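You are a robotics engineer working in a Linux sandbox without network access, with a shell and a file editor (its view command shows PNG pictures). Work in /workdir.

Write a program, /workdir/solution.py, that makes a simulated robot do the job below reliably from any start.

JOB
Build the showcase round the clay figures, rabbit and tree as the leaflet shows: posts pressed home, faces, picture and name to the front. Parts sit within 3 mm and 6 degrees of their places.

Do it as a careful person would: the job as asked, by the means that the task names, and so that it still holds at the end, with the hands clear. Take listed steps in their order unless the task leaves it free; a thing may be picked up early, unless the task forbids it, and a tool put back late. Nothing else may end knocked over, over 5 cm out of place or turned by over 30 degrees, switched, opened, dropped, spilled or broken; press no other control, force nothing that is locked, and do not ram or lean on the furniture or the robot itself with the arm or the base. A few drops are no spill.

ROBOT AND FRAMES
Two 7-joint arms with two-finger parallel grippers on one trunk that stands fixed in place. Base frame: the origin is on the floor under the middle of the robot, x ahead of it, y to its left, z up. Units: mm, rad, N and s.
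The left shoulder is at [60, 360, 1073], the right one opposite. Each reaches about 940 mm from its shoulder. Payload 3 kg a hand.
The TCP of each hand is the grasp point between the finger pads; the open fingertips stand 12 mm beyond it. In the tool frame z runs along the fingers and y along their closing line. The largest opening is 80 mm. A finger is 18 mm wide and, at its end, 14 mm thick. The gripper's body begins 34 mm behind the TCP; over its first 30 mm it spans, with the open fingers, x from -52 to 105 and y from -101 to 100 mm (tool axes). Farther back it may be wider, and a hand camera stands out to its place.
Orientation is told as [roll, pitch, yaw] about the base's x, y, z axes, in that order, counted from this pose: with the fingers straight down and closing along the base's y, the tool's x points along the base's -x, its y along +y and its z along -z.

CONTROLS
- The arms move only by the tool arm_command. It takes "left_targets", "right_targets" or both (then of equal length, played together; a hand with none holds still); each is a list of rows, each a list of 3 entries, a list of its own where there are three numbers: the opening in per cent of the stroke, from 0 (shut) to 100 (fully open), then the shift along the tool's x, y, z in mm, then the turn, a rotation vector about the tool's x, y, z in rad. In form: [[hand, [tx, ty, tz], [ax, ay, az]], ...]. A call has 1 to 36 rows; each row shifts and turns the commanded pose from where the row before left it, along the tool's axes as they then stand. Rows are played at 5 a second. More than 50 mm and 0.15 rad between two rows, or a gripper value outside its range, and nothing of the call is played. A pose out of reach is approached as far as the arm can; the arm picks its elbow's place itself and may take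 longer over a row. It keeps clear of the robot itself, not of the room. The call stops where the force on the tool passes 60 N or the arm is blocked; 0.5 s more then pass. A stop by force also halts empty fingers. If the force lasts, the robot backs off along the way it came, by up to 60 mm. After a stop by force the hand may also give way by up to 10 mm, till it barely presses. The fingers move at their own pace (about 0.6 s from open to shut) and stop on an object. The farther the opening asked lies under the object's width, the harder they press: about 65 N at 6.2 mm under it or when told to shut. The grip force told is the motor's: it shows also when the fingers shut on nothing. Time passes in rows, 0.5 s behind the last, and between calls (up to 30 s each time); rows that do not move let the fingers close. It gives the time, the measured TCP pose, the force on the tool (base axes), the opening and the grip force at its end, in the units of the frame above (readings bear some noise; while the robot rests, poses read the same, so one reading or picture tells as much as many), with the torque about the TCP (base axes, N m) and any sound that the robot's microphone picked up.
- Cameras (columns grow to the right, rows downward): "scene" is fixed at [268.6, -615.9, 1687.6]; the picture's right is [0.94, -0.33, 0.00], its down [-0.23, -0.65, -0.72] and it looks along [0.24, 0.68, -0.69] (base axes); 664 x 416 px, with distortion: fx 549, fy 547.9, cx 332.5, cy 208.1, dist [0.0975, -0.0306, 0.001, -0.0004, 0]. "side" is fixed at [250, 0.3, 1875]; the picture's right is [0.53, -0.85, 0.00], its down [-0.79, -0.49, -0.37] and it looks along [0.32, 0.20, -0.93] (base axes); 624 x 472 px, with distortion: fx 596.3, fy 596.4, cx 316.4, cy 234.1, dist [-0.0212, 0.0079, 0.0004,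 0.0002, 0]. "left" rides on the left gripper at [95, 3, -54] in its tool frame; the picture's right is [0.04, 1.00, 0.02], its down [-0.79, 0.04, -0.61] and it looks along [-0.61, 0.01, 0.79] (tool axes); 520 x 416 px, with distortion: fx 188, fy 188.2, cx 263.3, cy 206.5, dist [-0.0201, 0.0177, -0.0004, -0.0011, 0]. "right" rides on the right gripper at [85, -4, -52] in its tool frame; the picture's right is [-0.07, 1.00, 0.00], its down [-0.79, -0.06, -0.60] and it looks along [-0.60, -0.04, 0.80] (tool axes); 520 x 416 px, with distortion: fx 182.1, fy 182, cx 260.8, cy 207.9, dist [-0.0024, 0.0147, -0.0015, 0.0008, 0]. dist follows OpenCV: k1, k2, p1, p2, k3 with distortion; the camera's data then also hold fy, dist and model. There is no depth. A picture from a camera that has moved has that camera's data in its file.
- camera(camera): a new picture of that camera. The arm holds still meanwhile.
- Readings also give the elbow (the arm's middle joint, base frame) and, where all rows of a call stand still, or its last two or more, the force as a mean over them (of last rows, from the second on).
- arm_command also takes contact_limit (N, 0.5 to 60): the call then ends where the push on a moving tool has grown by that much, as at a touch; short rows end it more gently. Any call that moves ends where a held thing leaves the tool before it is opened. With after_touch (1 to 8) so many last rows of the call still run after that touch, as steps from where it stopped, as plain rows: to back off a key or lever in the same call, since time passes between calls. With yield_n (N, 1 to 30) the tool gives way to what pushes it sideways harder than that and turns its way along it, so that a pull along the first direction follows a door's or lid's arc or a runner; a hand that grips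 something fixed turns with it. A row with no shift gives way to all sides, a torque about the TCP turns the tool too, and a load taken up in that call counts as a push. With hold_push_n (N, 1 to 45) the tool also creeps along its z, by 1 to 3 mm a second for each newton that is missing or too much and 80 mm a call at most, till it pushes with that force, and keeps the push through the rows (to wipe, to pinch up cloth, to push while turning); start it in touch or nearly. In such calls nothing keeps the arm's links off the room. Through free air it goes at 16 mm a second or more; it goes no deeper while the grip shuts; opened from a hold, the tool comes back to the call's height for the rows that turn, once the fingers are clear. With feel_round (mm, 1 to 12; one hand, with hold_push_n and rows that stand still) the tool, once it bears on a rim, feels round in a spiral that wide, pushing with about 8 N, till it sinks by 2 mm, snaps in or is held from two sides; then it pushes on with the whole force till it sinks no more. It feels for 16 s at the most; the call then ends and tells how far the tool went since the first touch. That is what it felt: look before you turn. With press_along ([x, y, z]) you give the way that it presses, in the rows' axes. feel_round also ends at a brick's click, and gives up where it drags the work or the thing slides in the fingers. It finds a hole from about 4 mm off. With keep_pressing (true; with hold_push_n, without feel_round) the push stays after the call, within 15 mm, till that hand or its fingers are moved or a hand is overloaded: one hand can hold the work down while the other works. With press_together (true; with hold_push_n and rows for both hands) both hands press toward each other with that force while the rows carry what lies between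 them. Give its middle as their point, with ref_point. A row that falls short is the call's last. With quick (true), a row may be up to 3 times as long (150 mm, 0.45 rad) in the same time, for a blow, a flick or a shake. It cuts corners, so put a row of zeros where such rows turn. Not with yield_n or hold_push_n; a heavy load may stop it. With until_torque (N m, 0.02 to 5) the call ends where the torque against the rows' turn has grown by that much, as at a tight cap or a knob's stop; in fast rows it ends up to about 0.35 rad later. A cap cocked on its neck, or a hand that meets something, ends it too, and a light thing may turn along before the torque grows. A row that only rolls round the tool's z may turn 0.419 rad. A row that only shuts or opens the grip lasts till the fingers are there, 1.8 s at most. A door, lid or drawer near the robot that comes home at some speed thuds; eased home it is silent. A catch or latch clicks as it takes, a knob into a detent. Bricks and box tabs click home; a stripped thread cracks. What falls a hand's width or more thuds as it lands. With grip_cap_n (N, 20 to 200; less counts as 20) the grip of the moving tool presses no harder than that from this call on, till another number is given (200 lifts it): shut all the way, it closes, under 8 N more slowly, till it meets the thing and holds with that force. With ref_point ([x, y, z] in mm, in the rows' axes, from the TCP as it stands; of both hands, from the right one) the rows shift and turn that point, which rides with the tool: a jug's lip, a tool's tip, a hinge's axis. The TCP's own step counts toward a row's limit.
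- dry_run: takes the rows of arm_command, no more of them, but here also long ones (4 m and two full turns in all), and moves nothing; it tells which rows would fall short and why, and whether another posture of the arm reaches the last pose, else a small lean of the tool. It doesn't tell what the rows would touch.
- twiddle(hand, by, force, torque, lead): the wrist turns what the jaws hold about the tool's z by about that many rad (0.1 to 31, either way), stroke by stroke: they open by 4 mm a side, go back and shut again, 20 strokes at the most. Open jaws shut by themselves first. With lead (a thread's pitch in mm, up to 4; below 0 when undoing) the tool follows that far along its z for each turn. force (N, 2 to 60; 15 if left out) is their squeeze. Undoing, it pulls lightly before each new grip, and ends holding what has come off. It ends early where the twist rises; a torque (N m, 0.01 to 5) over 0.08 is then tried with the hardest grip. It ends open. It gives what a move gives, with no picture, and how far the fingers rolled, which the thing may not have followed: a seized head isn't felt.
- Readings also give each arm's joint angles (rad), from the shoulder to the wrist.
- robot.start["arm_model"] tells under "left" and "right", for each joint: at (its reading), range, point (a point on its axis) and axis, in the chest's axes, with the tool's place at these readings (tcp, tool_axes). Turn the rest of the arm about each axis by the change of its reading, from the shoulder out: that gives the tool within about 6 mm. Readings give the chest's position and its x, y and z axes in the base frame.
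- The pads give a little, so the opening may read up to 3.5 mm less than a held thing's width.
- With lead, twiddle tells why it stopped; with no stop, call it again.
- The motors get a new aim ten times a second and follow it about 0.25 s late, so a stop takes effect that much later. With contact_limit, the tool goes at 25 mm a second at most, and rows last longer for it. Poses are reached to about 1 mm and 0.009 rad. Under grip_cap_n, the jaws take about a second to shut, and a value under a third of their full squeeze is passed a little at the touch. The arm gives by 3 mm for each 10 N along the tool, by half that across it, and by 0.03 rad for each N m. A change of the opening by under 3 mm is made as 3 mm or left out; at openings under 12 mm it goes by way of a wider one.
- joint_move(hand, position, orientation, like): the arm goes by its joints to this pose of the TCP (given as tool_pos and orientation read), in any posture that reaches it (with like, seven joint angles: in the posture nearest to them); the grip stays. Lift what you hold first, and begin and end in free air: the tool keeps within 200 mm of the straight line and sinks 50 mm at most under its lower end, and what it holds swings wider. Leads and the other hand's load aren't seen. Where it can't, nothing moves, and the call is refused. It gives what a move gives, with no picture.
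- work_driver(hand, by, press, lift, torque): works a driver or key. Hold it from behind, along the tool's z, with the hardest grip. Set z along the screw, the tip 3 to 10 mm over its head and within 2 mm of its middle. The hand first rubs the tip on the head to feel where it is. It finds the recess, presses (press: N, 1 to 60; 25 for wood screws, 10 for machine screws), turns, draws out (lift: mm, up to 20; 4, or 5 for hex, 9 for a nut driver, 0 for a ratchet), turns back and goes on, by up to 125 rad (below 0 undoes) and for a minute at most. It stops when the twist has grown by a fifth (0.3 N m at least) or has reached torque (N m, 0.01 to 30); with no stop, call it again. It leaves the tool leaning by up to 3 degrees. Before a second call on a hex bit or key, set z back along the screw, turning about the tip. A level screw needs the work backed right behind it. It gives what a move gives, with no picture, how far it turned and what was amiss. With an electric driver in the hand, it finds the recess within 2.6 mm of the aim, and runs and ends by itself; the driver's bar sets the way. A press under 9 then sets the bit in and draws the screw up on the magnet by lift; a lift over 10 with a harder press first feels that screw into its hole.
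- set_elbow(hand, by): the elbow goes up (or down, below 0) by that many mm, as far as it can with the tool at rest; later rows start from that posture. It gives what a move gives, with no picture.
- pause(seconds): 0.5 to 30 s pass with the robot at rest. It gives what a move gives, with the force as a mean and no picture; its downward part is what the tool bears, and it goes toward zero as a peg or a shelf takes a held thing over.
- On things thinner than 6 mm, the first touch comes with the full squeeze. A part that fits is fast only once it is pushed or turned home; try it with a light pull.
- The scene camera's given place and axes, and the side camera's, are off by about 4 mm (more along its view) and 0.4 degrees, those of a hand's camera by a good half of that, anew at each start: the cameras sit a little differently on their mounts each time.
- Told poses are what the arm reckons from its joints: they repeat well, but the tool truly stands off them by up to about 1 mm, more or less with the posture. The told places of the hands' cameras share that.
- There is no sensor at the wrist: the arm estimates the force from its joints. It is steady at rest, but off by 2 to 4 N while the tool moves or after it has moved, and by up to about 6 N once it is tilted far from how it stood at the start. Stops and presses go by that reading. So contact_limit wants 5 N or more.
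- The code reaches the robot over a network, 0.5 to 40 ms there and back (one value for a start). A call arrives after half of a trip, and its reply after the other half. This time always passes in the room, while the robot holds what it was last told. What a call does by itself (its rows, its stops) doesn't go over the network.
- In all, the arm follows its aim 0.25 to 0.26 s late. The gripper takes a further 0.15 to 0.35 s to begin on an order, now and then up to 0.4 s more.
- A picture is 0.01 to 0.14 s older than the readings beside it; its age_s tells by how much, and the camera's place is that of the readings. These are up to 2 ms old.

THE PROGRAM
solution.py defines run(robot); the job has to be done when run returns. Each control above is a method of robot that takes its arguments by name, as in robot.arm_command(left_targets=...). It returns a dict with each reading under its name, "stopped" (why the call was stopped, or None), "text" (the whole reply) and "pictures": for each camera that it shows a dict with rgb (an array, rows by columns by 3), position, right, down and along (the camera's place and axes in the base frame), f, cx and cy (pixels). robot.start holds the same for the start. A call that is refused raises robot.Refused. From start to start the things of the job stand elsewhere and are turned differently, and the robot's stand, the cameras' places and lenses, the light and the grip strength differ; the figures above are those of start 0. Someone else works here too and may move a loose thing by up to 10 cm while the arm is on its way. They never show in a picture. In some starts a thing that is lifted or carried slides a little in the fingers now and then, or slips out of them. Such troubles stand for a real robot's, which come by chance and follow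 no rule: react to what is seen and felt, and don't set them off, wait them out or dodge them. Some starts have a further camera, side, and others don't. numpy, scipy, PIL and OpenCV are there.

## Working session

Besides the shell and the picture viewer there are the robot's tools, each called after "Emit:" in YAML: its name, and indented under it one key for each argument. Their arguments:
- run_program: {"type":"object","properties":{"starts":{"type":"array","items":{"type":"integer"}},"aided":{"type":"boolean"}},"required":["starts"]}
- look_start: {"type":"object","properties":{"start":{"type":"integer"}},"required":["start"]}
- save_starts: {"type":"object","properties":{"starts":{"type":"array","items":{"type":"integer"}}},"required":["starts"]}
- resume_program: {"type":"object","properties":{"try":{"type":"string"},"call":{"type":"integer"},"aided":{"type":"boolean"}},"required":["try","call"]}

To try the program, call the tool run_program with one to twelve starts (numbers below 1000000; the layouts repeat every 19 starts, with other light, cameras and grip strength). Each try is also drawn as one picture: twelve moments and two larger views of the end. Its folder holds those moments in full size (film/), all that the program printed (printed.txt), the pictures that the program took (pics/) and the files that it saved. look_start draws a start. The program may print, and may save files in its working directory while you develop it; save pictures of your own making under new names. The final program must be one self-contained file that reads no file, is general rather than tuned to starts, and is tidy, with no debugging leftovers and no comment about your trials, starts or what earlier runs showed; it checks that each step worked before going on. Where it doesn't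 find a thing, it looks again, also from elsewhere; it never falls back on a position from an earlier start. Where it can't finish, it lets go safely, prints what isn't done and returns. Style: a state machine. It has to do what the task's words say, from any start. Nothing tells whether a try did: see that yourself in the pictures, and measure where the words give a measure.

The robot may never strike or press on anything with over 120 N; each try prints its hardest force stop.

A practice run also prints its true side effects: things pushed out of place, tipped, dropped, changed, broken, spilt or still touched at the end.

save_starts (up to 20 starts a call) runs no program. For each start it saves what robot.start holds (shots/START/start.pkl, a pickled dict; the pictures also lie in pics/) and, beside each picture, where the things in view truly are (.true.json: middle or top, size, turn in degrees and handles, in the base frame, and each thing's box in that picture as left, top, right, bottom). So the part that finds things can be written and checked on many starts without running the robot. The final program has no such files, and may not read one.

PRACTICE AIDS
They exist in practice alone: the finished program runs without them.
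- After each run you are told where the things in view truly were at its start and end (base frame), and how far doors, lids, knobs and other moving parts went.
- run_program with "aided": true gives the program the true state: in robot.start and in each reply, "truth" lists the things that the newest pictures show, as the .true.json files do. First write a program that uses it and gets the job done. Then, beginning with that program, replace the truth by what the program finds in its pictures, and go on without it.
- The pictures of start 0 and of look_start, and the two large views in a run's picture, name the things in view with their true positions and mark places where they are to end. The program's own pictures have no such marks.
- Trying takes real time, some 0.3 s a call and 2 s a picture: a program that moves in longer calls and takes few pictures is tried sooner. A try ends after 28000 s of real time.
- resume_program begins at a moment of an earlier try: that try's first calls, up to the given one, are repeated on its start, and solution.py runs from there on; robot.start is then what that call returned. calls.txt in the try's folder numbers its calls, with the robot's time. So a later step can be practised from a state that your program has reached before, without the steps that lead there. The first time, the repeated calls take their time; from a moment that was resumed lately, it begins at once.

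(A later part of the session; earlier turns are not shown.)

```bash
cd /workdir && cat src/20_arm.py src/30_plinth.py
```

```text
# ---------------------------------------------------------------- arms

# A pose is [x, y, z, yaw, lean_x, lean_y]: the tool is turned about the vertical by yaw,
# which is not wrapped, and then leant by a level rotation vector.

FINGERS_DOWN = np.diag([-1.0, 1.0, -1.0])
UP = np.array([0.0, 0.0, 1.0])
STROKE = 80.0


class Trouble(Exception):
    """A step did not work out."""


def axes_of(pose):
    return turn([pose[4], pose[5], 0]) @ turn_z(pose[3]) @ FINGERS_DOWN


def lean_toward(direction):
    """The level rotation vector that turns the vertical into this direction."""
    pivot = np.cross(UP, direction)
    return unit(pivot) * math.atan2(np.linalg.norm(pivot), direction[2])


def pose_of(place, axes, near_yaw=0.0):
    lean = lean_toward(-axes[:, 2])
    rest = turn(-lean) @ axes @ FINGERS_DOWN
    return np.r_[place, near_yaw + wrap(math.atan2(rest[1, 0], rest[0, 0]) - near_yaw), lean[:2]]


def shifted(pose, shift):
    return np.r_[pose[:3] + shift, pose[3:]]


def at_height(pose, z):
    return np.r_[pose[:2], z, pose[3:]]


def corners(low, high):
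    return np.array(list(itertools.product(*zip(low, high))), float)


def finger_edges(opening):
    """The edges of the pads that the hand's own camera sees, in the tool's axes."""
    rows = []
    for s in (-1, 1):
        inner, back, outer = (s * (opening / 2 + d) for d in (0, 9.37, 14.28))
        rows += [line((8.8, back, -5.4), (8.8, back, 9.75), 8, (0, -s, 0), 0.15),
                 line((8.8, inner, 9.75), (8.8, back, 9.75), 5, (0, 0, -1), 0.25),
                 line((-8.8, inner, -5.4), (-8.8, back, -5.4), 5, (1, 0, 0), 0.25),
                 line((8.8, outer, -5.4), (8.8, outer, 9.75), 5, trim=0.15)]
    return np.vstack(rows)


class Arm:
    """One arm with its gripper and camera."""

    def __init__(self, robot, side):
        self.robot, self.side = robot, side
        self.sign = 1 if side == "left" else -1
        model = robot.start["arm_model"][side]
        joints = np.array(model["point"], float)
        self.shoulder = joints[0] + robot.start["chest position"]
        self.span = np.linalg.norm(joints[3] - joints[0]) + np.linalg.norm(joints[4] - joints[3])
        to_wrist = np.array(model["tool_axes"]) @ (joints[4] - model["tcp"])
        self.wrist_back, self.wrist_aside = -to_wrist[2], math.hypot(*to_wrist[:2])
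        self.pose = np.zeros(6)
        self.take(robot.start)
        self.aim = self.pose.copy()
        self.asked = min(self.opening, STROKE)
        self.fix = np.zeros(6)
        self.mounts = []
        self.rest = np.array([380.0, self.sign * 470.0, self.shoulder[2] - 20, 0, 0, 0])

    def take(self, reply):
        def read(name):
            return np.array(reply[f"{self.side}_{name}"], float)

        roll, pitch, yaw = read("orientation")
        axes = turn_z(yaw) @ turn([0, pitch, 0]) @ turn([roll, 0, 0]) @ FINGERS_DOWN
        self.pose = pose_of(read("tool_pos"), axes, self.pose[3])
        self.force, self.torque = read("contact_force"), read("torque")
        self.opening = float(read("opening"))
        self.reply = reply

    def slack(self, pose):
        """How far the arm is from being fully stretched at this pose."""
        back = -axes_of(pose)[:, 2]
        way = self.shoulder - pose[:3] - self.wrist_back * back
        along = way @ back
        return self.span - math.hypot(along, np.linalg.norm(way - along * back) - self.wrist_aside)

    def twist(self, pose):
        """How far the last joint is from the middle of its range at this pose."""
        way = pose[:2] - self.shoulder[:2]
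        return abs(pose[3] - math.atan2(way[1], way[0]) + self.sign * math.pi / 4)

    def within_reach(self, pose, slack=22.0):
        """The pose, leant toward the shoulder no more than it takes to reach it."""
        pose = np.array(pose, float)
        step = 0.03 * np.cross(UP, unit((self.shoulder - pose[:3]) * [1, 1, 0]))[:2]
        for _ in range(18):
            if self.slack(pose) < slack:
                pose[4:] += step
        while self.slack(pose) < slack:
            pose[:2] += 5 * unit(self.shoulder[:2] - pose[:2])
        return pose

    def play(self, path, **options):
        """Sends the poses as rows, one each; returns why the arm stopped early, if it did."""
        for first in range(0, len(path), 36):
            rows, last, part = [], self.aim, path[first:first + 36]
            for pose in part:
                axes = axes_of(last)
                rows.append([100 * self.asked / STROKE, (axes.T @ (pose[:3] - last[:3])).tolist(),
                             cv2.Rodrigues(axes.T @ axes_of(pose))[0].ravel().tolist()])
                last = pose
            reply = self.robot.arm_command(**{f"{self.side}_targets": rows}, **options)
            self.pose[3] = (self.aim[3] + last[3]) / 2
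            self.take(reply)
            self.aim = self.pose.copy() if reply["stopped"] else np.array(last, float)
            if reply["stopped"]:
                return reply["stopped"]
        return None

    def path(self, *poses, step=40.0, eased=True):
        rows, last = [], self.aim
        for pose in poses:
            way = np.asarray(pose, float) - last
            size = max(np.linalg.norm(way[:3]) / step, (abs(way[3]) + np.linalg.norm(way[4:])) / 0.14)
            count = max(1, math.ceil(size))
            shares = np.r_[0.4, np.ones(count), 0.4] if eased and count > 1 else np.ones(count)
            rows += [last + way * t for t in np.cumsum(shares) / shares.sum()]
            last = rows[-1]
        return rows

    def move(self, *poses, step=40.0, settle=0):
        """Goes through free air along the poses and stands still for some rows."""
        rows = self.path(*poses, step=step)
        stopped = self.play(rows + [rows[-1]] * settle)
        miss = self.pose - rows[-1]
        if stopped or np.linalg.norm(miss[:3]) > 6 or np.linalg.norm(miss[3:]) > 0.06:
            self.aim = self.pose.copy()
            raise Trouble(f"the {self.side} arm did not get there ({stopped or 'it fell short'})")
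        self.aim += 0.3 * miss

    def grip(self, opening, force=None):
        self.asked = float(np.clip(opening, 0, STROKE))
        self.play([self.aim] * 2, **({} if force is None else {"grip_cap_n": force}))

    def look(self):
        """A picture of the hand's camera, with the fingers masked and the tool's pose beside it."""
        shot = Shot(self.robot.camera(camera=self.side)["pictures"][self.side], self.fix)
        self.mounts.append(shot.told_axes @ np.c_[axes_of(self.pose), self.pose[:3] - shot.told_place])
        mount = np.mean(self.mounts, 0)
        u, _, vt = np.linalg.svd(shot.told_axes.T @ mount[:, :3])
        shot.tool = Frame(shot.told_place + shot.told_axes.T @ mount[:, 3], u @ vt)
        shot.opening = self.opening
        half = self.opening / 2
        for s in (-1, 1):
            pad = corners((-10, half - 2, -8), (10, half + 17, 12))
            shank = np.vstack([corners((-11, half + 4, -6), (11, half + 18, -6)),
                               corners((-12, half + 9, -38), (12, half + 29, -21))])
            for body in (pad, shank):
                outline = shot.project(shot.tool.to_base(body * [1, s, 1]))
                cv2.fillConvexPoly(shot.free, cv2.convexHull(np.rint(outline).astype(np.int32)), 0)
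        palm = shot.project(shot.tool.to_base(corners((-20, -100, -60), (22, 100, -33))))
        cv2.fillConvexPoly(shot.free, cv2.convexHull(np.rint(palm).astype(np.int32)), 0)
        return shot


# ---------------------------------------------------------------- the plinth

# The kit's drawing, in mm at scale 1. The board's frame has its origin under the plinth's middle,
# x to the right as seen from the front, y to the back and z up.

PLINTH_TOP = 22.0
HOLES = [(-75, 60), (75, 60), (-75, -40), (75, -40)]
SLOT = (0, -62)
SEATS = {"pink figure": (-42, 2), "purple figure": (0, 2), "rabbit": (44, -13), "tree": (44, 32)}
PLINTH_EDGES = np.vstack(
    [oblong(x, y, PLINTH_TOP, 8.5, 8.5, (3, 3), 1, 0.3) for x, y in HOLES]
    + [oblong(*SLOT, PLINTH_TOP, 60.9, 4.55, (10, 0), 1, 0.1), oblong(*SLOT, PLINTH_TOP, 60.9, 4.55, (0, 2), 1, 0.45)]
    + [ring(x, y, PLINTH_TOP, 16.5, 16, 1) for x, y in SEATS.values()])


def plan_view(shot, frame, xs, ys, z):
    """The picture as it would look from above on a level plane, and where it shows that plane."""
    x, y = np.meshgrid(xs, ys)
    pixels = shot.project(frame.to_base(np.stack([x, y, np.full(x.shape, z)], -1)))
    return shot.sample(pixels), shot.shows(pixels)


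def dark_spots(view, valid, size):
    """How much darker than its surroundings each small spot of the view is."""
    light = np.log(np.maximum(view.mean(2), 0) + 12)
    disc = cv2.getStructuringElement(cv2.MORPH_ELLIPSE, (size, size))
    depth = cv2.morphologyEx(light, cv2.MORPH_BLACKHAT, disc) * valid
    return cv2.GaussianBlur(np.minimum(depth, 0.8).astype(np.float32), (0, 0), 1.0)


def slid(image, shift):
    """The image read at each pixel plus the shift."""
    matrix = np.array([[1, 0, shift[0]], [0, 1, shift[1]]], float)
    return cv2.warpAffine(image, matrix, image.shape[::-1], flags=cv2.INTER_LINEAR | cv2.WARP_INVERSE_MAP)


def spot_plinth(shot, z, middle, span):
    """Searches a level plane for the pattern of four holes and a slot: its score and the holes' pixels."""
    cell = 2.0
    xs, ys = (np.arange(m - s, m + s, cell) for m, s in zip(middle, span))
    spots = dark_spots(*plan_view(shot, Frame(np.zeros(3), np.eye(3)), xs, ys, z), 9)
    marks = np.array(HOLES + [(x, SLOT[1]) for x in (-22, 0, 22)], float)
    plain = np.array([(-75, 10), (75, 10), (-35, 60), (0, 60), (-35, -40), (0, -40), (35, -45), (-55, -62), (55, -62)])
    best = (-1.0, None)
    for yaw in np.radians(np.arange(-120, -59, 2.0)):
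        for scale in np.arange(0.84, 1.15, 0.03):
            form = scale * turn_z(yaw)[:2, :2]
            layers = np.array([slid(spots, form @ mark / cell) for mark in marks])
            clutter = np.mean([slid(spots, form @ mark / cell) for mark in plain], 0)
            score = (layers.mean(0) + layers.min(0)) / 2 - clutter
            row, column = np.unravel_index(np.argmax(score), score.shape)
            if score[row, column] > best[0]:
                best = (float(score[row, column]), marks[:4] @ form.T + (xs[column], ys[row]))
    return best[0], shot.project(np.c_[best[1], np.full(4, z)])


def board_from_sightings(sightings):
    """The board's frame from the holes' pixels in two or more pictures."""
    holes = []
    for index in range(4):
        normal, target = np.zeros((3, 3)), np.zeros(3)
        for shot, pixels in sightings:
            ray = shot.rays(pixels[index])[0]
            across = np.eye(3) - np.outer(ray, ray)
            normal, target = normal + across, target + across @ shot.place
        holes.append(np.linalg.solve(normal, target))
    holes = np.array(holes)
    seen, drawn = holes[:, :2] @ [1, 1j], np.array(HOLES) @ [1, 1j]
    form = np.vdot(drawn - drawn.mean(), seen) / np.sum(np.abs(drawn - drawn.mean()) ** 2)
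    origin = seen.mean() - form * drawn.mean()
    return Frame((origin.real, origin.imag, holes[:, 2].mean() - PLINTH_TOP * abs(form)),
                 turn_z(np.angle(form)), abs(form))


def calibrate(shots, board, fix, reaches):
    """Fits the board's frame and the camera's seat on the hand to the plinth's and the fingers' edges."""
    def frame_of(x):
        top = board.child((x[0], x[1], PLINTH_TOP + x[2]), x[3], x[4:6])
        return Frame(top.origin, top.axes, x[6]).child((0, 0, -PLINTH_TOP))

    def model(x, shot):
        shot.correct(x[7:])
        return np.vstack([frame_of(x).edges(PLINTH_EDGES), shot.tool.edges(finger_edges(shot.opening))])

    def visible(x, shot, edges):
        return shot.shows(shot.project(edges[:, :3])) | (np.arange(len(edges)) >= len(PLINTH_EDGES))

    board = Frame(board.origin, turn_z(board.yaw), board.scale)
    spread = [10, 10, 10, 0.05, 0.002, 0.002, 0.03, 4, 4, 8, 0.008, 0.008, 0.008]
    start = np.r_[np.zeros(6), board.scale, np.zeros(6)]
    fit = fit_edges(shots, model, np.r_[start[:7], fix], spread, reaches, visible=visible, prior=start)
    return frame_of(fit.x), fit.x[7:], fit
```

```bash
cd /workdir && cat dev/vlib.py dev/frames.py dev/xlib.py mont.py; cat solution.py; ls dev runs 2>/dev/null
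```

```text
import numpy as np, cv2, pickle, json, glob, sys
sys.path.insert(0,'/workdir')
from scipy.spatial.transform import Rotation as Rot
def proj(c,P):
    P=np.asarray(P,float); R=np.array([c['right'],c['down'],c['along']]); q=(P-c['position'])@R.T
    x=q[...,0]/q[...,2]; y=q[...,1]/q[...,2]; k1,k2,p1,p2,k3=c['dist']; r=x*x+y*y; g=1+k1*r+k2*r*r+k3*r**3
    return np.stack([c['f']*(x*g+2*p1*x*y+p2*(r+2*x*x))+c['cx'],c['fy']*(y*g+p1*(r+2*y*y)+2*p2*x*y)+c['cy']],-1)
def rect(c,O,U,V,nu,nv):
    u,v=np.meshgrid(np.arange(nu),np.arange(nv)); P=np.array(O)+u[...,None]*np.array(U)+v[...,None]*np.array(V)
    m=proj(c,P).astype(np.float32); return cv2.remap(c['rgb'],m[...,0],m[...,1],cv2.INTER_CUBIC)
def save(f,im): cv2.imwrite(f,np.ascontiguousarray(im[...,::-1]) if im.ndim==3 else im)
def tile(ims,cols):
    h=max(i.shape[0] for i in ims); w=max(i.shape[1] for i in ims); W=np.zeros((h*((len(ims)+cols-1)//cols),w*cols,3),np.uint8)
    for n,i in enumerate(ims):
        if i.ndim==2: i=np.dstack([i]*3)
        W[h*(n//cols):h*(n//cols)+i.shape[0],w*(n%cols):w*(n%cols)+i.shape[1]]=i
    return W
def truth(s):
    T={}
    for f in glob.glob(f'/workdir/shots/{s}/pics/*.true.json'):
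        for t in json.load(open(f))['things']: T[(t['name'],tuple(t['centre']))]=t
    return [T[k] for k in sorted(T)]
def frame(s):
    """board frame from truth: centre(x,y,z board top), yaw, scale"""
    T=truth(s); g=lambda n:[t for t in T if n in t['name']]
    P=g('plinth')
    if P: P=P[0]; return np.array([*P['centre'][:2],P['foot_top_z'][0]]),np.radians(P['yaw']),P['size'][0]/180
    b=g('backdrop')[0]; a=np.radians(b['yaw']); k=g('lid')[0]['size'][0]/170
    m=np.mean([t['centre'][:2] for t in g('post')],0); ex=np.array([np.cos(a),np.sin(a)]); ey=np.array([-ex[1],ex[0]])
    return np.array([*(m-k*(204.5*ex+135*ey)),g('tree')[0]['foot_top_z'][0]]),a,k
def shots(run,tag=None,hand=None):
    L=pickle.load(open(f'/workdir/runs/{run}/log.pkl','rb')); out=[]
    for k,h,t,_,r in L:
        if 'left_tool_pos' in r: last=r
        if k=='cam' and (tag is None or t==tag) and (hand is None or h==hand):
            c=dict(r['pictures'][h]); c['hand']=h; c['reply']=r; c['tag']=t; c['last']=last; out.append(c)
    return out
def axes(a): 
    ex=np.array([np.cos(a),np.sin(a),0]); return ex,np.array([-ex[1],ex[0],0]),np.array([0,0,1.])
def grid(im,x0,y0,s,step=10):
    im=im.copy(); H,W=im.shape[:2]
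    for x in range(int(np.ceil(x0/step))*step,int(x0+W/s),step):
        u=int(round((x-x0)*s)); im[::6,u]=(0,255,255); cv2.putText(im,str(x),(u-8,10),0,0.35,(0,255,255),1)
    for y in range(int(y0//step)*step,int(y0-H/s),-step):
        v=int(round((y0-y)*s)); im[v,::6]=(0,255,255); cv2.putText(im,str(y),(0,v+3),0,0.35,(0,255,255),1)
    return im
for _f in sorted(glob.glob('/workdir/src/*.py')): exec(compile(open(_f).read(),_f,'exec'))
def draw(shot,edges,z=3,rot=True,crop=None,im=None,col=(0,255,255)):
    if im is None: im=cv2.resize(np.clip(shot.rgb,0,255).astype(np.uint8),None,fx=z,fy=z,interpolation=cv2.INTER_CUBIC)
    px=shot.project(edges[:,:3])
    for u,v in px:
        cv2.circle(im,(int(round(((u+.5)*z-.5)*8)),int(round(((v+.5)*z-.5)*8))),6,col,-1,cv2.LINE_AA,3)
    if crop is not None:
        ok=(px[:,0]>0)&(px[:,0]<520)&(px[:,1]>0)&(px[:,1]<416)
        if ok.any():
            a=np.maximum(px[ok].min(0)-crop,0).astype(int)*z; b=(px[ok].max(0)+crop).astype(int)*z; im=im[a[1]:b[1],a[0]:b[0]]
    return np.ascontiguousarray(im[::-1,::-1]) if rot else im
np.set_printoptions(precision=2,suppress=True,linewidth=200)

R0=np.diag([-1.,1.,-1.])
def rpy(r,p,y): return Rot.from_euler('xyz',[r,p,y]).as_matrix()@R0
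def mount(run,h):
    T=[];M=[]
    for p in shots(run,'fingers',h)[1:]:
        r=p['last']; sh=Shot(p); R=rpy(*r[h+'_orientation']); T.append(sh.told_axes@(sh.told_place-r[h+'_tool_pos'])); M.append(sh.told_axes@R)
    u,_,vt=np.linalg.svd(np.mean(M,0)); M0=u@vt
    mount.sd=(np.std(T,0),np.std([Rot.from_matrix(M0.T@m).as_rotvec() for m in M],0)*1000)
    return M0.T@np.mean(T,0),M0
def toolof(sh,m):
    R=sh.told_axes.T@m[1]; return sh.told_place-R@m[0],R
def srect(sh,O,U,V,nu,nv):
    u,v=np.meshgrid(np.arange(nu),np.arange(nv)); P=np.array(O)+u[...,None]*np.array(U)+v[...,None]*np.array(V)
    return np.clip(sh.sample(sh.project(P)),0,255).astype(np.uint8)
def cshots(s,tag,h):
    X=pickle.load(open('/workdir/dev/cal3.pkl','rb'))[s,h]; run=f'004_start{s}'; m=mount(run,h); S=[]
    for p in shots(run,tag,h):
        sh=Shot(p,X[5:11]); sh.tool=toolof(sh,m); S.append(sh)
    A=turn_z(X[3])*X[4]; O=X[:3]-A[:,2]*22
    return S,O,A
def placed(edges, origin, axes, scale=1.0):
    return np.c_[origin + scale * edges[:, :3] @ axes.T, edges[:, 3:6] @ axes.T, edges[:, 6:9] @ axes.T]


FRAMES= {0: ([603.0, 146.0, 752.0], -1.3439, 1.0111), 1: ([538.0, 74.0, 761.0], -1.6581, 1.0222), 2: ([606.0, -67.0, 762.0], -1.7802, 1.0278), 3: ([634.0, 147.0, 750.0], -1.3614, 1.0), 4: ([694.0, 123.0, 754.0], -1.5359, 0.9333), 5: ([627.0, -88.0, 746.0], -1.6406, 1.0222), 6: ([678.0, -23.0, 754.0], -1.5882, 1.0167), 7: ([640.0, -54.0, 744.0], -1.7802, 1.0111), 8: ([603.0, 211.0, 754.0], -1.4137, 0.9556), 9: ([556.0, 186.0, 751.0], -1.3439, 0.9222), 10: ([546.0, 6.0, 756.0], -1.5882, 1.0), 11: ([710.0, -63.0, 748.0], -1.7802, 0.9556), 12: ([701.0, -142.0, 756.0], -1.7453, 0.95), 13: ([551.0, -28.0, 755.0], -1.7453, 0.9333), 14: ([549.0, -48.0, 762.0], -1.8151, 1.0222), 15: ([561.0, -99.2, 744.0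], -1.6232, 1.0235), 16: ([628.0, 52.0, 761.0], -1.501, 1.0222), 17: ([566.3, 115.0, 744.0], -1.4486, 1.0), 18: ([610.0, 171.0, 757.0], -1.309, 0.9611)}

def getframe(robot):
    t=[t for t in robot.start['truth'] if 'backdrop' in t['name']][0]
    def d(f):
        c,a,k=f; return abs(a-np.radians(t['yaw']))*1000+abs((t['centre'][0]-c[0])*np.cos(a)+(t['centre'][1]-c[1])*np.sin(a)+195*k)+abs(t['foot_top_z'][0]-3-c[2])*5
    c,a,k=min(FRAMES.values(),key=d); return np.array(c),a,k

import numpy as np, pickle, time
from scipy.spatial.transform import Rotation as Rot
R0=np.diag([-1.,1.,-1.])
def rpy(r,p,y): return Rot.from_euler('xyz',[r,p,y]).as_matrix()@R0
LOG=[]
class Arm:
    def __init__(s,robot,h):
        s.r=robot; s.h=h; s.last=robot.start; s.g=min(100,robot.start[h+'_opening']/0.8)
    @property
    def p(s): return np.array(s.last[s.h+'_tool_pos'],float)
    @property
    def R(s): return rpy(*s.last[s.h+'_orientation'])
    @property
    def F(s): return np.array(s.last[s.h+'_contact_force'],float)
    def cmd(s,rows,**kw):
        s.last=s.r.arm_command(**{s.h+'_targets':rows},**kw)
        LOG.append(('cmd',s.h,rows,kw,s.last))
        if s.last['stopped']: print('STOP',s.last['stopped'])
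        return s.last
    def rows(s,p,R,step=40,ang=0.12,p0=None,Ra=None):
        p0=s.p if p0 is None else p0; Ra=s.R if Ra is None else Ra
        rv=Rot.from_matrix(Ra.T@R).as_rotvec(); d=np.array(p)-p0
        n=int(max(1,np.ceil(np.linalg.norm(d)/step),np.ceil(np.linalg.norm(rv)/ang)))
        out=[]
        for i in range(n):
            Ri=Ra@Rot.from_rotvec(rv*i/n).as_matrix()
            out.append([s.g,(Ri.T@d/n).tolist(),(rv/n).tolist()])
        return out
    def go(s,p,R=None,step=40,ang=0.12,quiet=False,**kw):
        R=s.R if R is None else R
        rows=s.rows(p,R,step,ang)
        for i in range(0,len(rows),36):
            r=s.cmd(rows[i:i+36],**kw)
            if r['stopped']: break
        if not quiet: print(s.h,'t=%.1f'%r['time'],'go',np.round(p,1),'err',np.round(s.p-p,1),np.round(Rot.from_matrix(s.R@R.T).as_rotvec(),3),'F',s.F,'open',r[s.h+'_opening'],r[s.h+'_grip_force'],'q',r[s.h+'_joint angles'])
        return r
    def grip(s,mm,**kw):
        s.g=mm/0.8
        r=s.cmd([[s.g,[0,0,0],[0,0,0]]],**kw)
        print(s.h,'grip',mm,r[s.h+'_opening'],r[s.h+'_grip_force'],s.p,s.F)
        return r
    def shot(s,tag='',cam=None):
        r=s.r.camera(camera=cam or s.h); LOG.append(('cam',cam or s.h,tag,None,r)); return r
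def dump():
    pickle.dump(LOG,open('log.pkl','wb'))
import sys
from PIL import Image, ImageDraw
def mont(files,out,cols=2,scale=2,crop=None,rot=True):
    ims=[]
    for f in files:
        im=Image.open(f).convert('RGB')
        if rot and im.size==(520,416): im=im.rotate(180)
        if crop: im=im.crop(crop)
        im=im.resize((int(im.width*scale),int(im.height*scale)),Image.BICUBIC)
        ImageDraw.Draw(im).text((3,3),f.split('/')[-1],fill=(255,0,0))
        ims.append(im)
    w=max(i.width for i in ims);h=max(i.height for i in ims)
    W=Image.new('RGB',(w*cols,h*((len(ims)+cols-1)//cols)))
    for i,im in enumerate(ims): W.paste(im,(w*(i%cols),h*(i//cols)))
    W.save(out)
if __name__=='__main__':
    crop=None if sys.argv[4]=='-' else tuple(map(int,sys.argv[4].split(',')))
    mont(sys.argv[5:],sys.argv[1],int(sys.argv[2]),float(sys.argv[3]),crop)
import numpy as np, pickle, time
from scipy.spatial.transform import Rotation as Rot
R0=np.diag([-1.,1.,-1.])
def rpy(r,p,y): return Rot.from_euler('xyz',[r,p,y]).as_matrix()@R0
LOG=[]
class Arm:
    def __init__(s,robot,h):
        s.r=robot; s.h=h; s.last=robot.start; s.g=min(100,robot.start[h+'_opening']/0.8)
    @property
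    def p(s): return np.array(s.last[s.h+'_tool_pos'],float)
    @property
    def R(s): return rpy(*s.last[s.h+'_orientation'])
    @property
    def F(s): return np.array(s.last[s.h+'_contact_force'],float)
    def cmd(s,rows,**kw):
        s.last=s.r.arm_command(**{s.h+'_targets':rows},**kw)
        LOG.append(('cmd',s.h,rows,kw,s.last))
        if s.last['stopped']: print('STOP',s.last['stopped'])
        return s.last
    def rows(s,p,R,step=40,ang=0.12,p0=None,Ra=None):
        p0=s.p if p0 is None else p0; Ra=s.R if Ra is None else Ra
        rv=Rot.from_matrix(Ra.T@R).as_rotvec(); d=np.array(p)-p0
        n=int(max(1,np.ceil(np.linalg.norm(d)/step),np.ceil(np.linalg.norm(rv)/ang)))
        out=[]
        for i in range(n):
            Ri=Ra@Rot.from_rotvec(rv*i/n).as_matrix()
            out.append([s.g,(Ri.T@d/n).tolist(),(rv/n).tolist()])
        return out
    def go(s,p,R=None,step=40,ang=0.12,quiet=False,**kw):
        R=s.R if R is None else R
        rows=s.rows(p,R,step,ang)
        for i in range(0,len(rows),36):
            r=s.cmd(rows[i:i+36],**kw)
            if r['stopped']: break
        if not quiet: print(s.h,'t=%.1f'%r['time'],'go',np.round(p,1),'err',np.round(s.p-p,1),np.round(Rot.from_matrix(s.R@R.T).as_rotvec(),3),'F',s.F,'open',r[s.h+'_opening'],r[s.h+'_grip_force'],'q',r[s.h+'_joint angles'])
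        return r
    def grip(s,mm,**kw):
        s.g=mm/0.8
        r=s.cmd([[s.g,[0,0,0],[0,0,0]]],**kw)
        print(s.h,'grip',mm,r[s.h+'_opening'],r[s.h+'_grip_force'],s.p,s.F)
        return r
    def shot(s,tag='',cam=None):
        r=s.r.camera(camera=cam or s.h); LOG.append(('cam',cam or s.h,tag,None,r)); return r
def dump():
    pickle.dump(LOG,open('log.pkl','wb'))
FRAMES= {0: ([603.0, 146.0, 752.0], -1.3439, 1.0111), 1: ([538.0, 74.0, 761.0], -1.6581, 1.0222), 2: ([606.0, -67.0, 762.0], -1.7802, 1.0278), 3: ([634.0, 147.0, 750.0], -1.3614, 1.0), 4: ([694.0, 123.0, 754.0], -1.5359, 0.9333), 5: ([627.0, -88.0, 746.0], -1.6406, 1.0222), 6: ([678.0, -23.0, 754.0], -1.5882, 1.0167), 7: ([640.0, -54.0, 744.0], -1.7802, 1.0111), 8: ([603.0, 211.0, 754.0], -1.4137, 0.9556), 9: ([556.0, 186.0, 751.0], -1.3439, 0.9222), 10: ([546.0, 6.0, 756.0], -1.5882, 1.0), 11: ([710.0, -63.0, 748.0], -1.7802, 0.9556), 12: ([701.0, -142.0, 756.0], -1.7453, 0.95), 13: ([551.0, -28.0, 755.0], -1.7453, 0.9333), 14: ([549.0, -48.0, 762.0], -1.8151, 1.0222), 15: ([561.0, -99.2, 744.0], -1.6232, 1.0235), 16: ([628.0, 52.0, 761.0], -1.501, 1.0222), 17: ([566.3, 115.0, 744.0], -1.4486, 1.0), 18: ([610.0, 171.0, 757.0], -1.309, 0.9611)}

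def getframe(robot):
    t=[t for t in robot.start['truth'] if 'backdrop' in t['name']][0]
    def d(f):
        c,a,k=f; return abs(a-np.radians(t['yaw']))*1000+abs((t['centre'][0]-c[0])*np.cos(a)+(t['centre'][1]-c[1])*np.sin(a)+195*k)+abs(t['foot_top_z'][0]-3-c[2])*5
    c,a,k=min(FRAMES.values(),key=d); return np.array(c),a,k

def run(robot):
    try: main(robot)
    finally: dump()
def main(robot):
    T=robot.start['truth']
    LOG.append(('start',None,None,None,robot.start))
    L=Arm(robot,'left'); Rr=Arm(robot,'right')
    c,a,k=getframe(robot)
    ex=np.array([np.cos(a),np.sin(a),0]); ey=np.array([-np.sin(a),np.cos(a),0]); ez=np.array([0,0,1.])
    W=lambda x,y,z: c+k*(x*ex+y*ey+z*ez)
    yaw=a+np.pi/2
    L.go([400,450,1050],rpy(0,0,0)); Rr.go([400,-450,1050],rpy(0,0,0))
    def shot(A,tag):
        p,R=A.p,A.R
        A.last=robot.pause(seconds=0.5)
        print('   settle',np.round(A.p-p,2),np.round(Rot.from_matrix(A.R@R.T).as_rotvec(),4))
        A.shot(tag)
    for A,sg in((Rr,1),(L,-1)):
        A.go(W(0,20,200),rpy(0,0,yaw)); shot(A,'plinth')
        A.go(W(0,30,110),rpy(0,0,yaw)); shot(A,'plinth')
        for i,y in enumerate((-0.9,0,0.8,1.57,2.4,3.14)):
            R=rpy(0,0,yaw+sg*y)
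            A.go(W(0,0,70)-R[:,0]*15,R); shot(A,'plinth')
        A.go(W(0,0,140),rpy(0,0,yaw))
        for g in (40,16,4,0):
            A.grip(g); shot(A,'fingers')
        A.grip(80)
        if sg==1:
            for st in ([0.2,0,0],[0.2,0,0],[0.2,0,0],[0.2,0,0],[0,0,0],[0,0,0],[-0.5,0,0],[-0.5,0,0],[0,0.3,0],[0,0.3,0],[0,0.3,0],[0,-1,0],[0,0,2],[0,0,2],[0,0,-2]):
                p,R=A.p,A.R; r=A.cmd([[100,st,[0,0,0]]]); print(st,np.round(R.T@(A.p-p),2),np.round(Rot.from_matrix(R.T@A.R).as_rotvec(),4),r['time'],A.F)
            for st in ([0.003,0,0],[0.003,0,0],[0.003,0,0],[0,0.003,0],[0,0.003,0],[0,0.003,0],[0,0,0.003],[0,0,0.003],[0,0,0.003],[0,0,-0.006],[0,0,-0.006]):
                p,R=A.p,A.R; r=A.cmd([[100,[0,0,0],st]]); print(st,np.round(R.T@(A.p-p),2),np.round(Rot.from_matrix(R.T@A.R).as_rotvec(),4),r['time'],A.F)
            A.go(W(0,0,160))
            lid=np.array([t for t in T if 'lid' in t['name']][0]['centre'])
            for y in (-0.8,0.3,1.57,3.0):
                A.go(lid+[0,0,100 if y<1 else 125],rpy(0,0,yaw+y)); shot(A,'lid')
            A.go(W(205,40,150),rpy(0,0,yaw+3.14)); shot(A,'plate')
            A.go(W(205,-20,125),rpy(0,0,yaw+3.14))
            A.go(W(205,0,150),rpy(0,0,yaw+1.57))
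            A.go(W(215,110,145),rpy(0,0,yaw+1.9)); shot(A,'posts')
            A.go(W(250,130,145),rpy(0,0,yaw+1.0)); shot(A,'posts')
            A.go(W(250,130,145),rpy(0,0,yaw)); shot(A,'posts')
            A.go(W(160,130,145),rpy(0,0,yaw)); shot(A,'posts')
            A.go(W(205,70,140),rpy(0,0,yaw)); 
            A.go(W(205,70,100),rpy(0,0,yaw)); shot(A,'posts')
            A.go(W(205,70,200),rpy(0,0,yaw)); 
        else:
            A.go(W(-195,60,140),rpy(0,0,yaw)); shot(A,'panes')
            A.go(W(-195,130,130),rpy(0,0,yaw)); shot(A,'panes')
            A.go(W(-195,70,130),rpy(0,0,yaw-1.57)); shot(A,'panes')
            A.go(W(-195,70,130),rpy(0,0,yaw+1.2)); shot(A,'panes')
            for n in('pink','purple','rabbit'):
                t=[t for t in T if n in t['name']][0]; p=np.array(t['centre']); p[2]=W(0,0,122)[2]
                for y in (1.0,0,-1.1,-2.2):
                    A.go(p,rpy(0,0,yaw+y)); shot(A,n)
            A.go(A.p+[0,0,60])
        A.go([400,-450*sg,1050],rpy(0,0,0))
dev:
cal.pkl
cal2.pkl
cal3.pkl
e1.py
e2.py
frames.py
m1.py
m2.py
m3.py
m4.py
m5.py
t1.py
vlib.py
xlib.py

runs:
002_start0
004_start1
004_start10
004_start17
```

View /workdir/start0/pics/000_side.png

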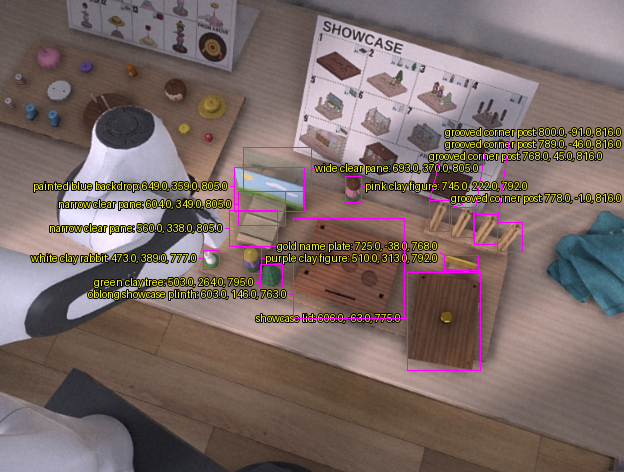

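View /workdir/start0/pics/000_scene.png

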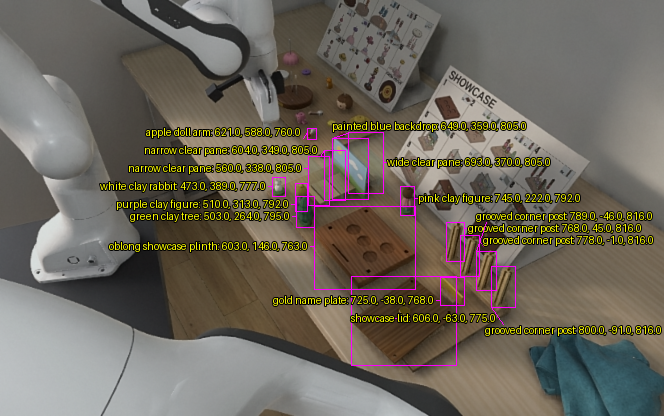

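```bash
cd /workdir && ls v runs/004_start10 runs/004_start10/pics | head -150; cat shots/0/pics/000_side.true.json | head -60; cat dev/m4.py
```

```text
runs/004_start10:
calls.txt
film
film.png
log.pkl
pics
printed.txt
solution.py

runs/004_start10/pics:
000_left.json
000_left.png
000_right.json
000_right.png
000_scene.json
000_scene.png
000_side.json
000_side.png
006_right.json
006_right.png
010_right.json
010_right.png
013_right.json
013_right.png
017_right.json
017_right.png
020_right.json
020_right.png
024_right.json
024_right.png
027_right.json
027_right.png
031_right.json
031_right.png
036_right.json
036_right.png
039_right.json
039_right.png
043_right.json
043_right.png
046_right.json
046_right.png
082_right.json
082_right.png
085_right.json
085_right.png
089_right.json
089_right.png
092_right.json
092_right.png
096_right.json
096_right.png
102_right.json
102_right.png
106_right.json
106_right.png
109_right.json
109_right.png
113_right.json
113_right.png
117_right.json
117_right.png
123_left.json
123_left.png
127_left.json
127_left.png
130_left.json
130_left.png
134_left.json
134_left.png
137_left.json
137_left.png
141_left.json
141_left.png
144_left.json
144_left.png
147_left.json
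147_left.png
152_left.json
152_left.png
155_left.json
155_left.png
158_left.json
158_left.png
162_left.json
162_left.png
166_left.json
166_left.png
169_left.json
169_left.png
173_left.json
173_left.png
176_left.json
176_left.png
180_left.json
180_left.png
183_left.json
183_left.png
186_left.json
186_left.png
190_left.json
190_left.png
193_left.json
193_left.png
196_left.json
196_left.png
200_left.json
200_left.png
203_left.json
203_left.png
207_left.json
207_left.png
210_left.json
210_left.png
213_left.json
213_left.png
217_left.json
217_left.png

v:
a.png
b.png
{"time_s": 0.0, "things": [{"name": "pink clay figure", "centre": [745.0, 222.0, 792.0], "size": [30.0, 30.0, 80.0], "yaw": 80.0, "tilt": 0, "foot_top_z": [752.0, 833.0], "box": [345, 176, 361, 202]}, {"name": "purple clay figure", "centre": [510.0, 313.0, 792.0], "size": [30.0, 30.0, 80.0], "yaw": -126.0, "tilt": 0, "foot_top_z": [752.0, 833.0], "box": [243, 247, 261, 273]}, {"name": "green clay tree", "centre": [503.0, 264.0, 795.0], "size": [40.0, 40.0, 85.0], "yaw": 67.0, "tilt": 0, "foot_top_z": [752.0, 837.0], "box": [260, 264, 282, 287]}, {"name": "white clay rabbit", "centre": [473.0, 389.0, 777.0], "size": [30.0, 30.0, 50.0], "yaw": 163.0, "tilt": 0, "foot_top_z": [752.0, 803.0], "box": [203, 250, 219, 269]}, {"name": "painted blue backdrop", "centre": [649.0, 359.0, 805.0], "size": [142.0, 3.0, 99.0], "yaw": -77.0, "tilt": 3, "foot_top_z": [755.0, 854.0], "box": [234, 167, 304, 211]}, {"name": "wide clear pane", "centre": [693.0, 370.0, 805.0], "size": [142.0, 3.0, 99.0], "yaw": -77.0, "tilt": 3, "foot_top_z": [755.0, 854.0], "box": [243, 147, 311, 191]}, {"name": "narrow clear pane", "centre": [604.0, 349.0, 805.0], "size": [91.0, 3.0, 99.0], "yaw": -77.0, "tilt": 3, "foot_top_z": [755.0, 854.0], "box":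 [238, 191, 285, 225]}, {"name": "narrow clear pane", "centre": [560.0, 338.0, 805.0], "size": [91.0, 3.0, 99.0], "yaw": -77.0, "tilt": 3, "foot_top_z": [755.0, 854.0], "box": [229, 210, 277, 246]}, {"name": "showcase lid", "centre": [606.0, -63.0, 775.0], "size": [172.0, 121.0, 25.0], "yaw": -159.0, "tilt": 0, "foot_top_z": [762.0, 788.0], "box": [407, 272, 480, 370]}, {"name": "gold name plate", "centre": [725.0, -38.0, 768.0], "size": [61.0, 4.0, 26.0], "yaw": 103.0, "tilt": 0, "foot_top_z": [755.0, 781.0], "box": [444, 255, 478, 270]}, {"name": "grooved corner post", "centre": [768.0, 45.0, 816.0], "size": [16.0, 16.0, 119.0], "yaw": 6.0, "tilt": 0, "foot_top_z": [756.0, 876.0], "box": [429, 200, 449, 231]}, {"name": "grooved corner post", "centre": [778.0, -1.0, 816.0], "size": [16.0, 16.0, 119.0], "yaw": -82.0, "tilt": 0, "foot_top_z": [756.0, 876.0], "box": [451, 207, 473, 237]}, {"name": "grooved corner post", "centre": [789.0, -46.0, 816.0], "size": [16.0, 16.0, 119.0], "yaw": 103.0, "tilt": 0, "foot_top_z": [756.0, 876.0], "box": [474, 214, 497, 244]}, {"name": "grooved corner post", "centre": [800.0, -91.0, 816.0], "size": [16.0, 16.0, 119.0], "yaw": 103.0, "tilt": 0, "foot_top_z": [756.0, 876.0], "box": [497, 222, 522, 251]}, {"name": "apple doll arm", "centre": [621.0, 588.0, 760.0], "size": [30.0, 38.0, 18.0], "yaw": -77.0, "tilt": 0, "foot_top_z": [751.0, 770.0]}, {"name": "oblong showcase plinth", "centre": [603.0, 146.0, 763.0], "size": [182.0, 152.0, 22.0], "yaw": -77.0, "tilt": 0, "foot_top_z": [752.0, 774.0], "box": [293, 218, 404, 318]}]}exec(open('dev/m2.py').read().split("CAL=pickle")[0])
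CAL=pickle.load(open('dev/cal2.pkl','rb')); C3={}
for s in (10,1,17):
  for h in('left','right'):
    run=f'004_start{s}'; m=mount(run,h); S=[]
    for p in shots(run,'plinth',h):
        sh=Shot(p); sh.tool=toolof(sh,m); sh.g=p['last'][h+'_opening']; S.append(sh)
    def model(x,sh):
        sh.correct(x[5:11]); return np.vstack([placed(PL,x[:3],turn([x[11],x[12],0])@turn_z(x[3]),x[4]),placed(fingers(sh.g,[9.37,14.28,9.75,-5.4,8.8]),*sh.tool)])
    x0=CAL[s,h][:13]; pr=x0.copy(); pr[5:]=0
    sp=np.r_[5,5,5,.05,.02,4,4,8,.01,.01,.01,.003,.003]
    f=fit_edges(S,model,x0,sp,(5,3,2,2),prior=pr); x=f.x; C3[s,h]=x
    print(s,h,x[:3],'%.2f %.4f'%(np.degrees(x[3]),x[4]),x[5:8],x[8:11]*1000,x[11:13]*1000,'share %.2f rms %.3f'%(f.share,f.rms))
pickle.dump(C3,open('dev/cal3.pkl','wb'))
```

```bash
cd /workdir && ls runs/002_start0/pics/*.png && python mont.py v/a.png 3 1 - runs/004_start10/pics/{006,013,031,082,102,106,109,113,117}_right.png
```

```text
runs/002_start0/pics/000_left.png
runs/002_start0/pics/000_right.png
runs/002_start0/pics/000_scene.png
runs/002_start0/pics/000_side.png
runs/002_start0/pics/002_right.png
runs/002_start0/pics/005_right.png
runs/002_start0/pics/007_right.png
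runs/002_start0/pics/010_right.png
runs/002_start0/pics/013_right.png
runs/002_start0/pics/015_right.png
runs/002_start0/pics/017_right.png
runs/002_start0/pics/021_right.png
runs/002_start0/pics/023_right.png
runs/002_start0/pics/027_right.png
runs/002_start0/pics/029_right.png
runs/002_start0/pics/031_right.png
runs/002_start0/pics/034_right.png
runs/002_start0/pics/039_left.png
runs/002_start0/pics/041_left.png
runs/002_start0/pics/043_left.png
runs/002_start0/pics/046_left.png
runs/002_start0/pics/048_left.png
runs/002_start0/pics/051_left.png
runs/002_start0/pics/054_left.png
```

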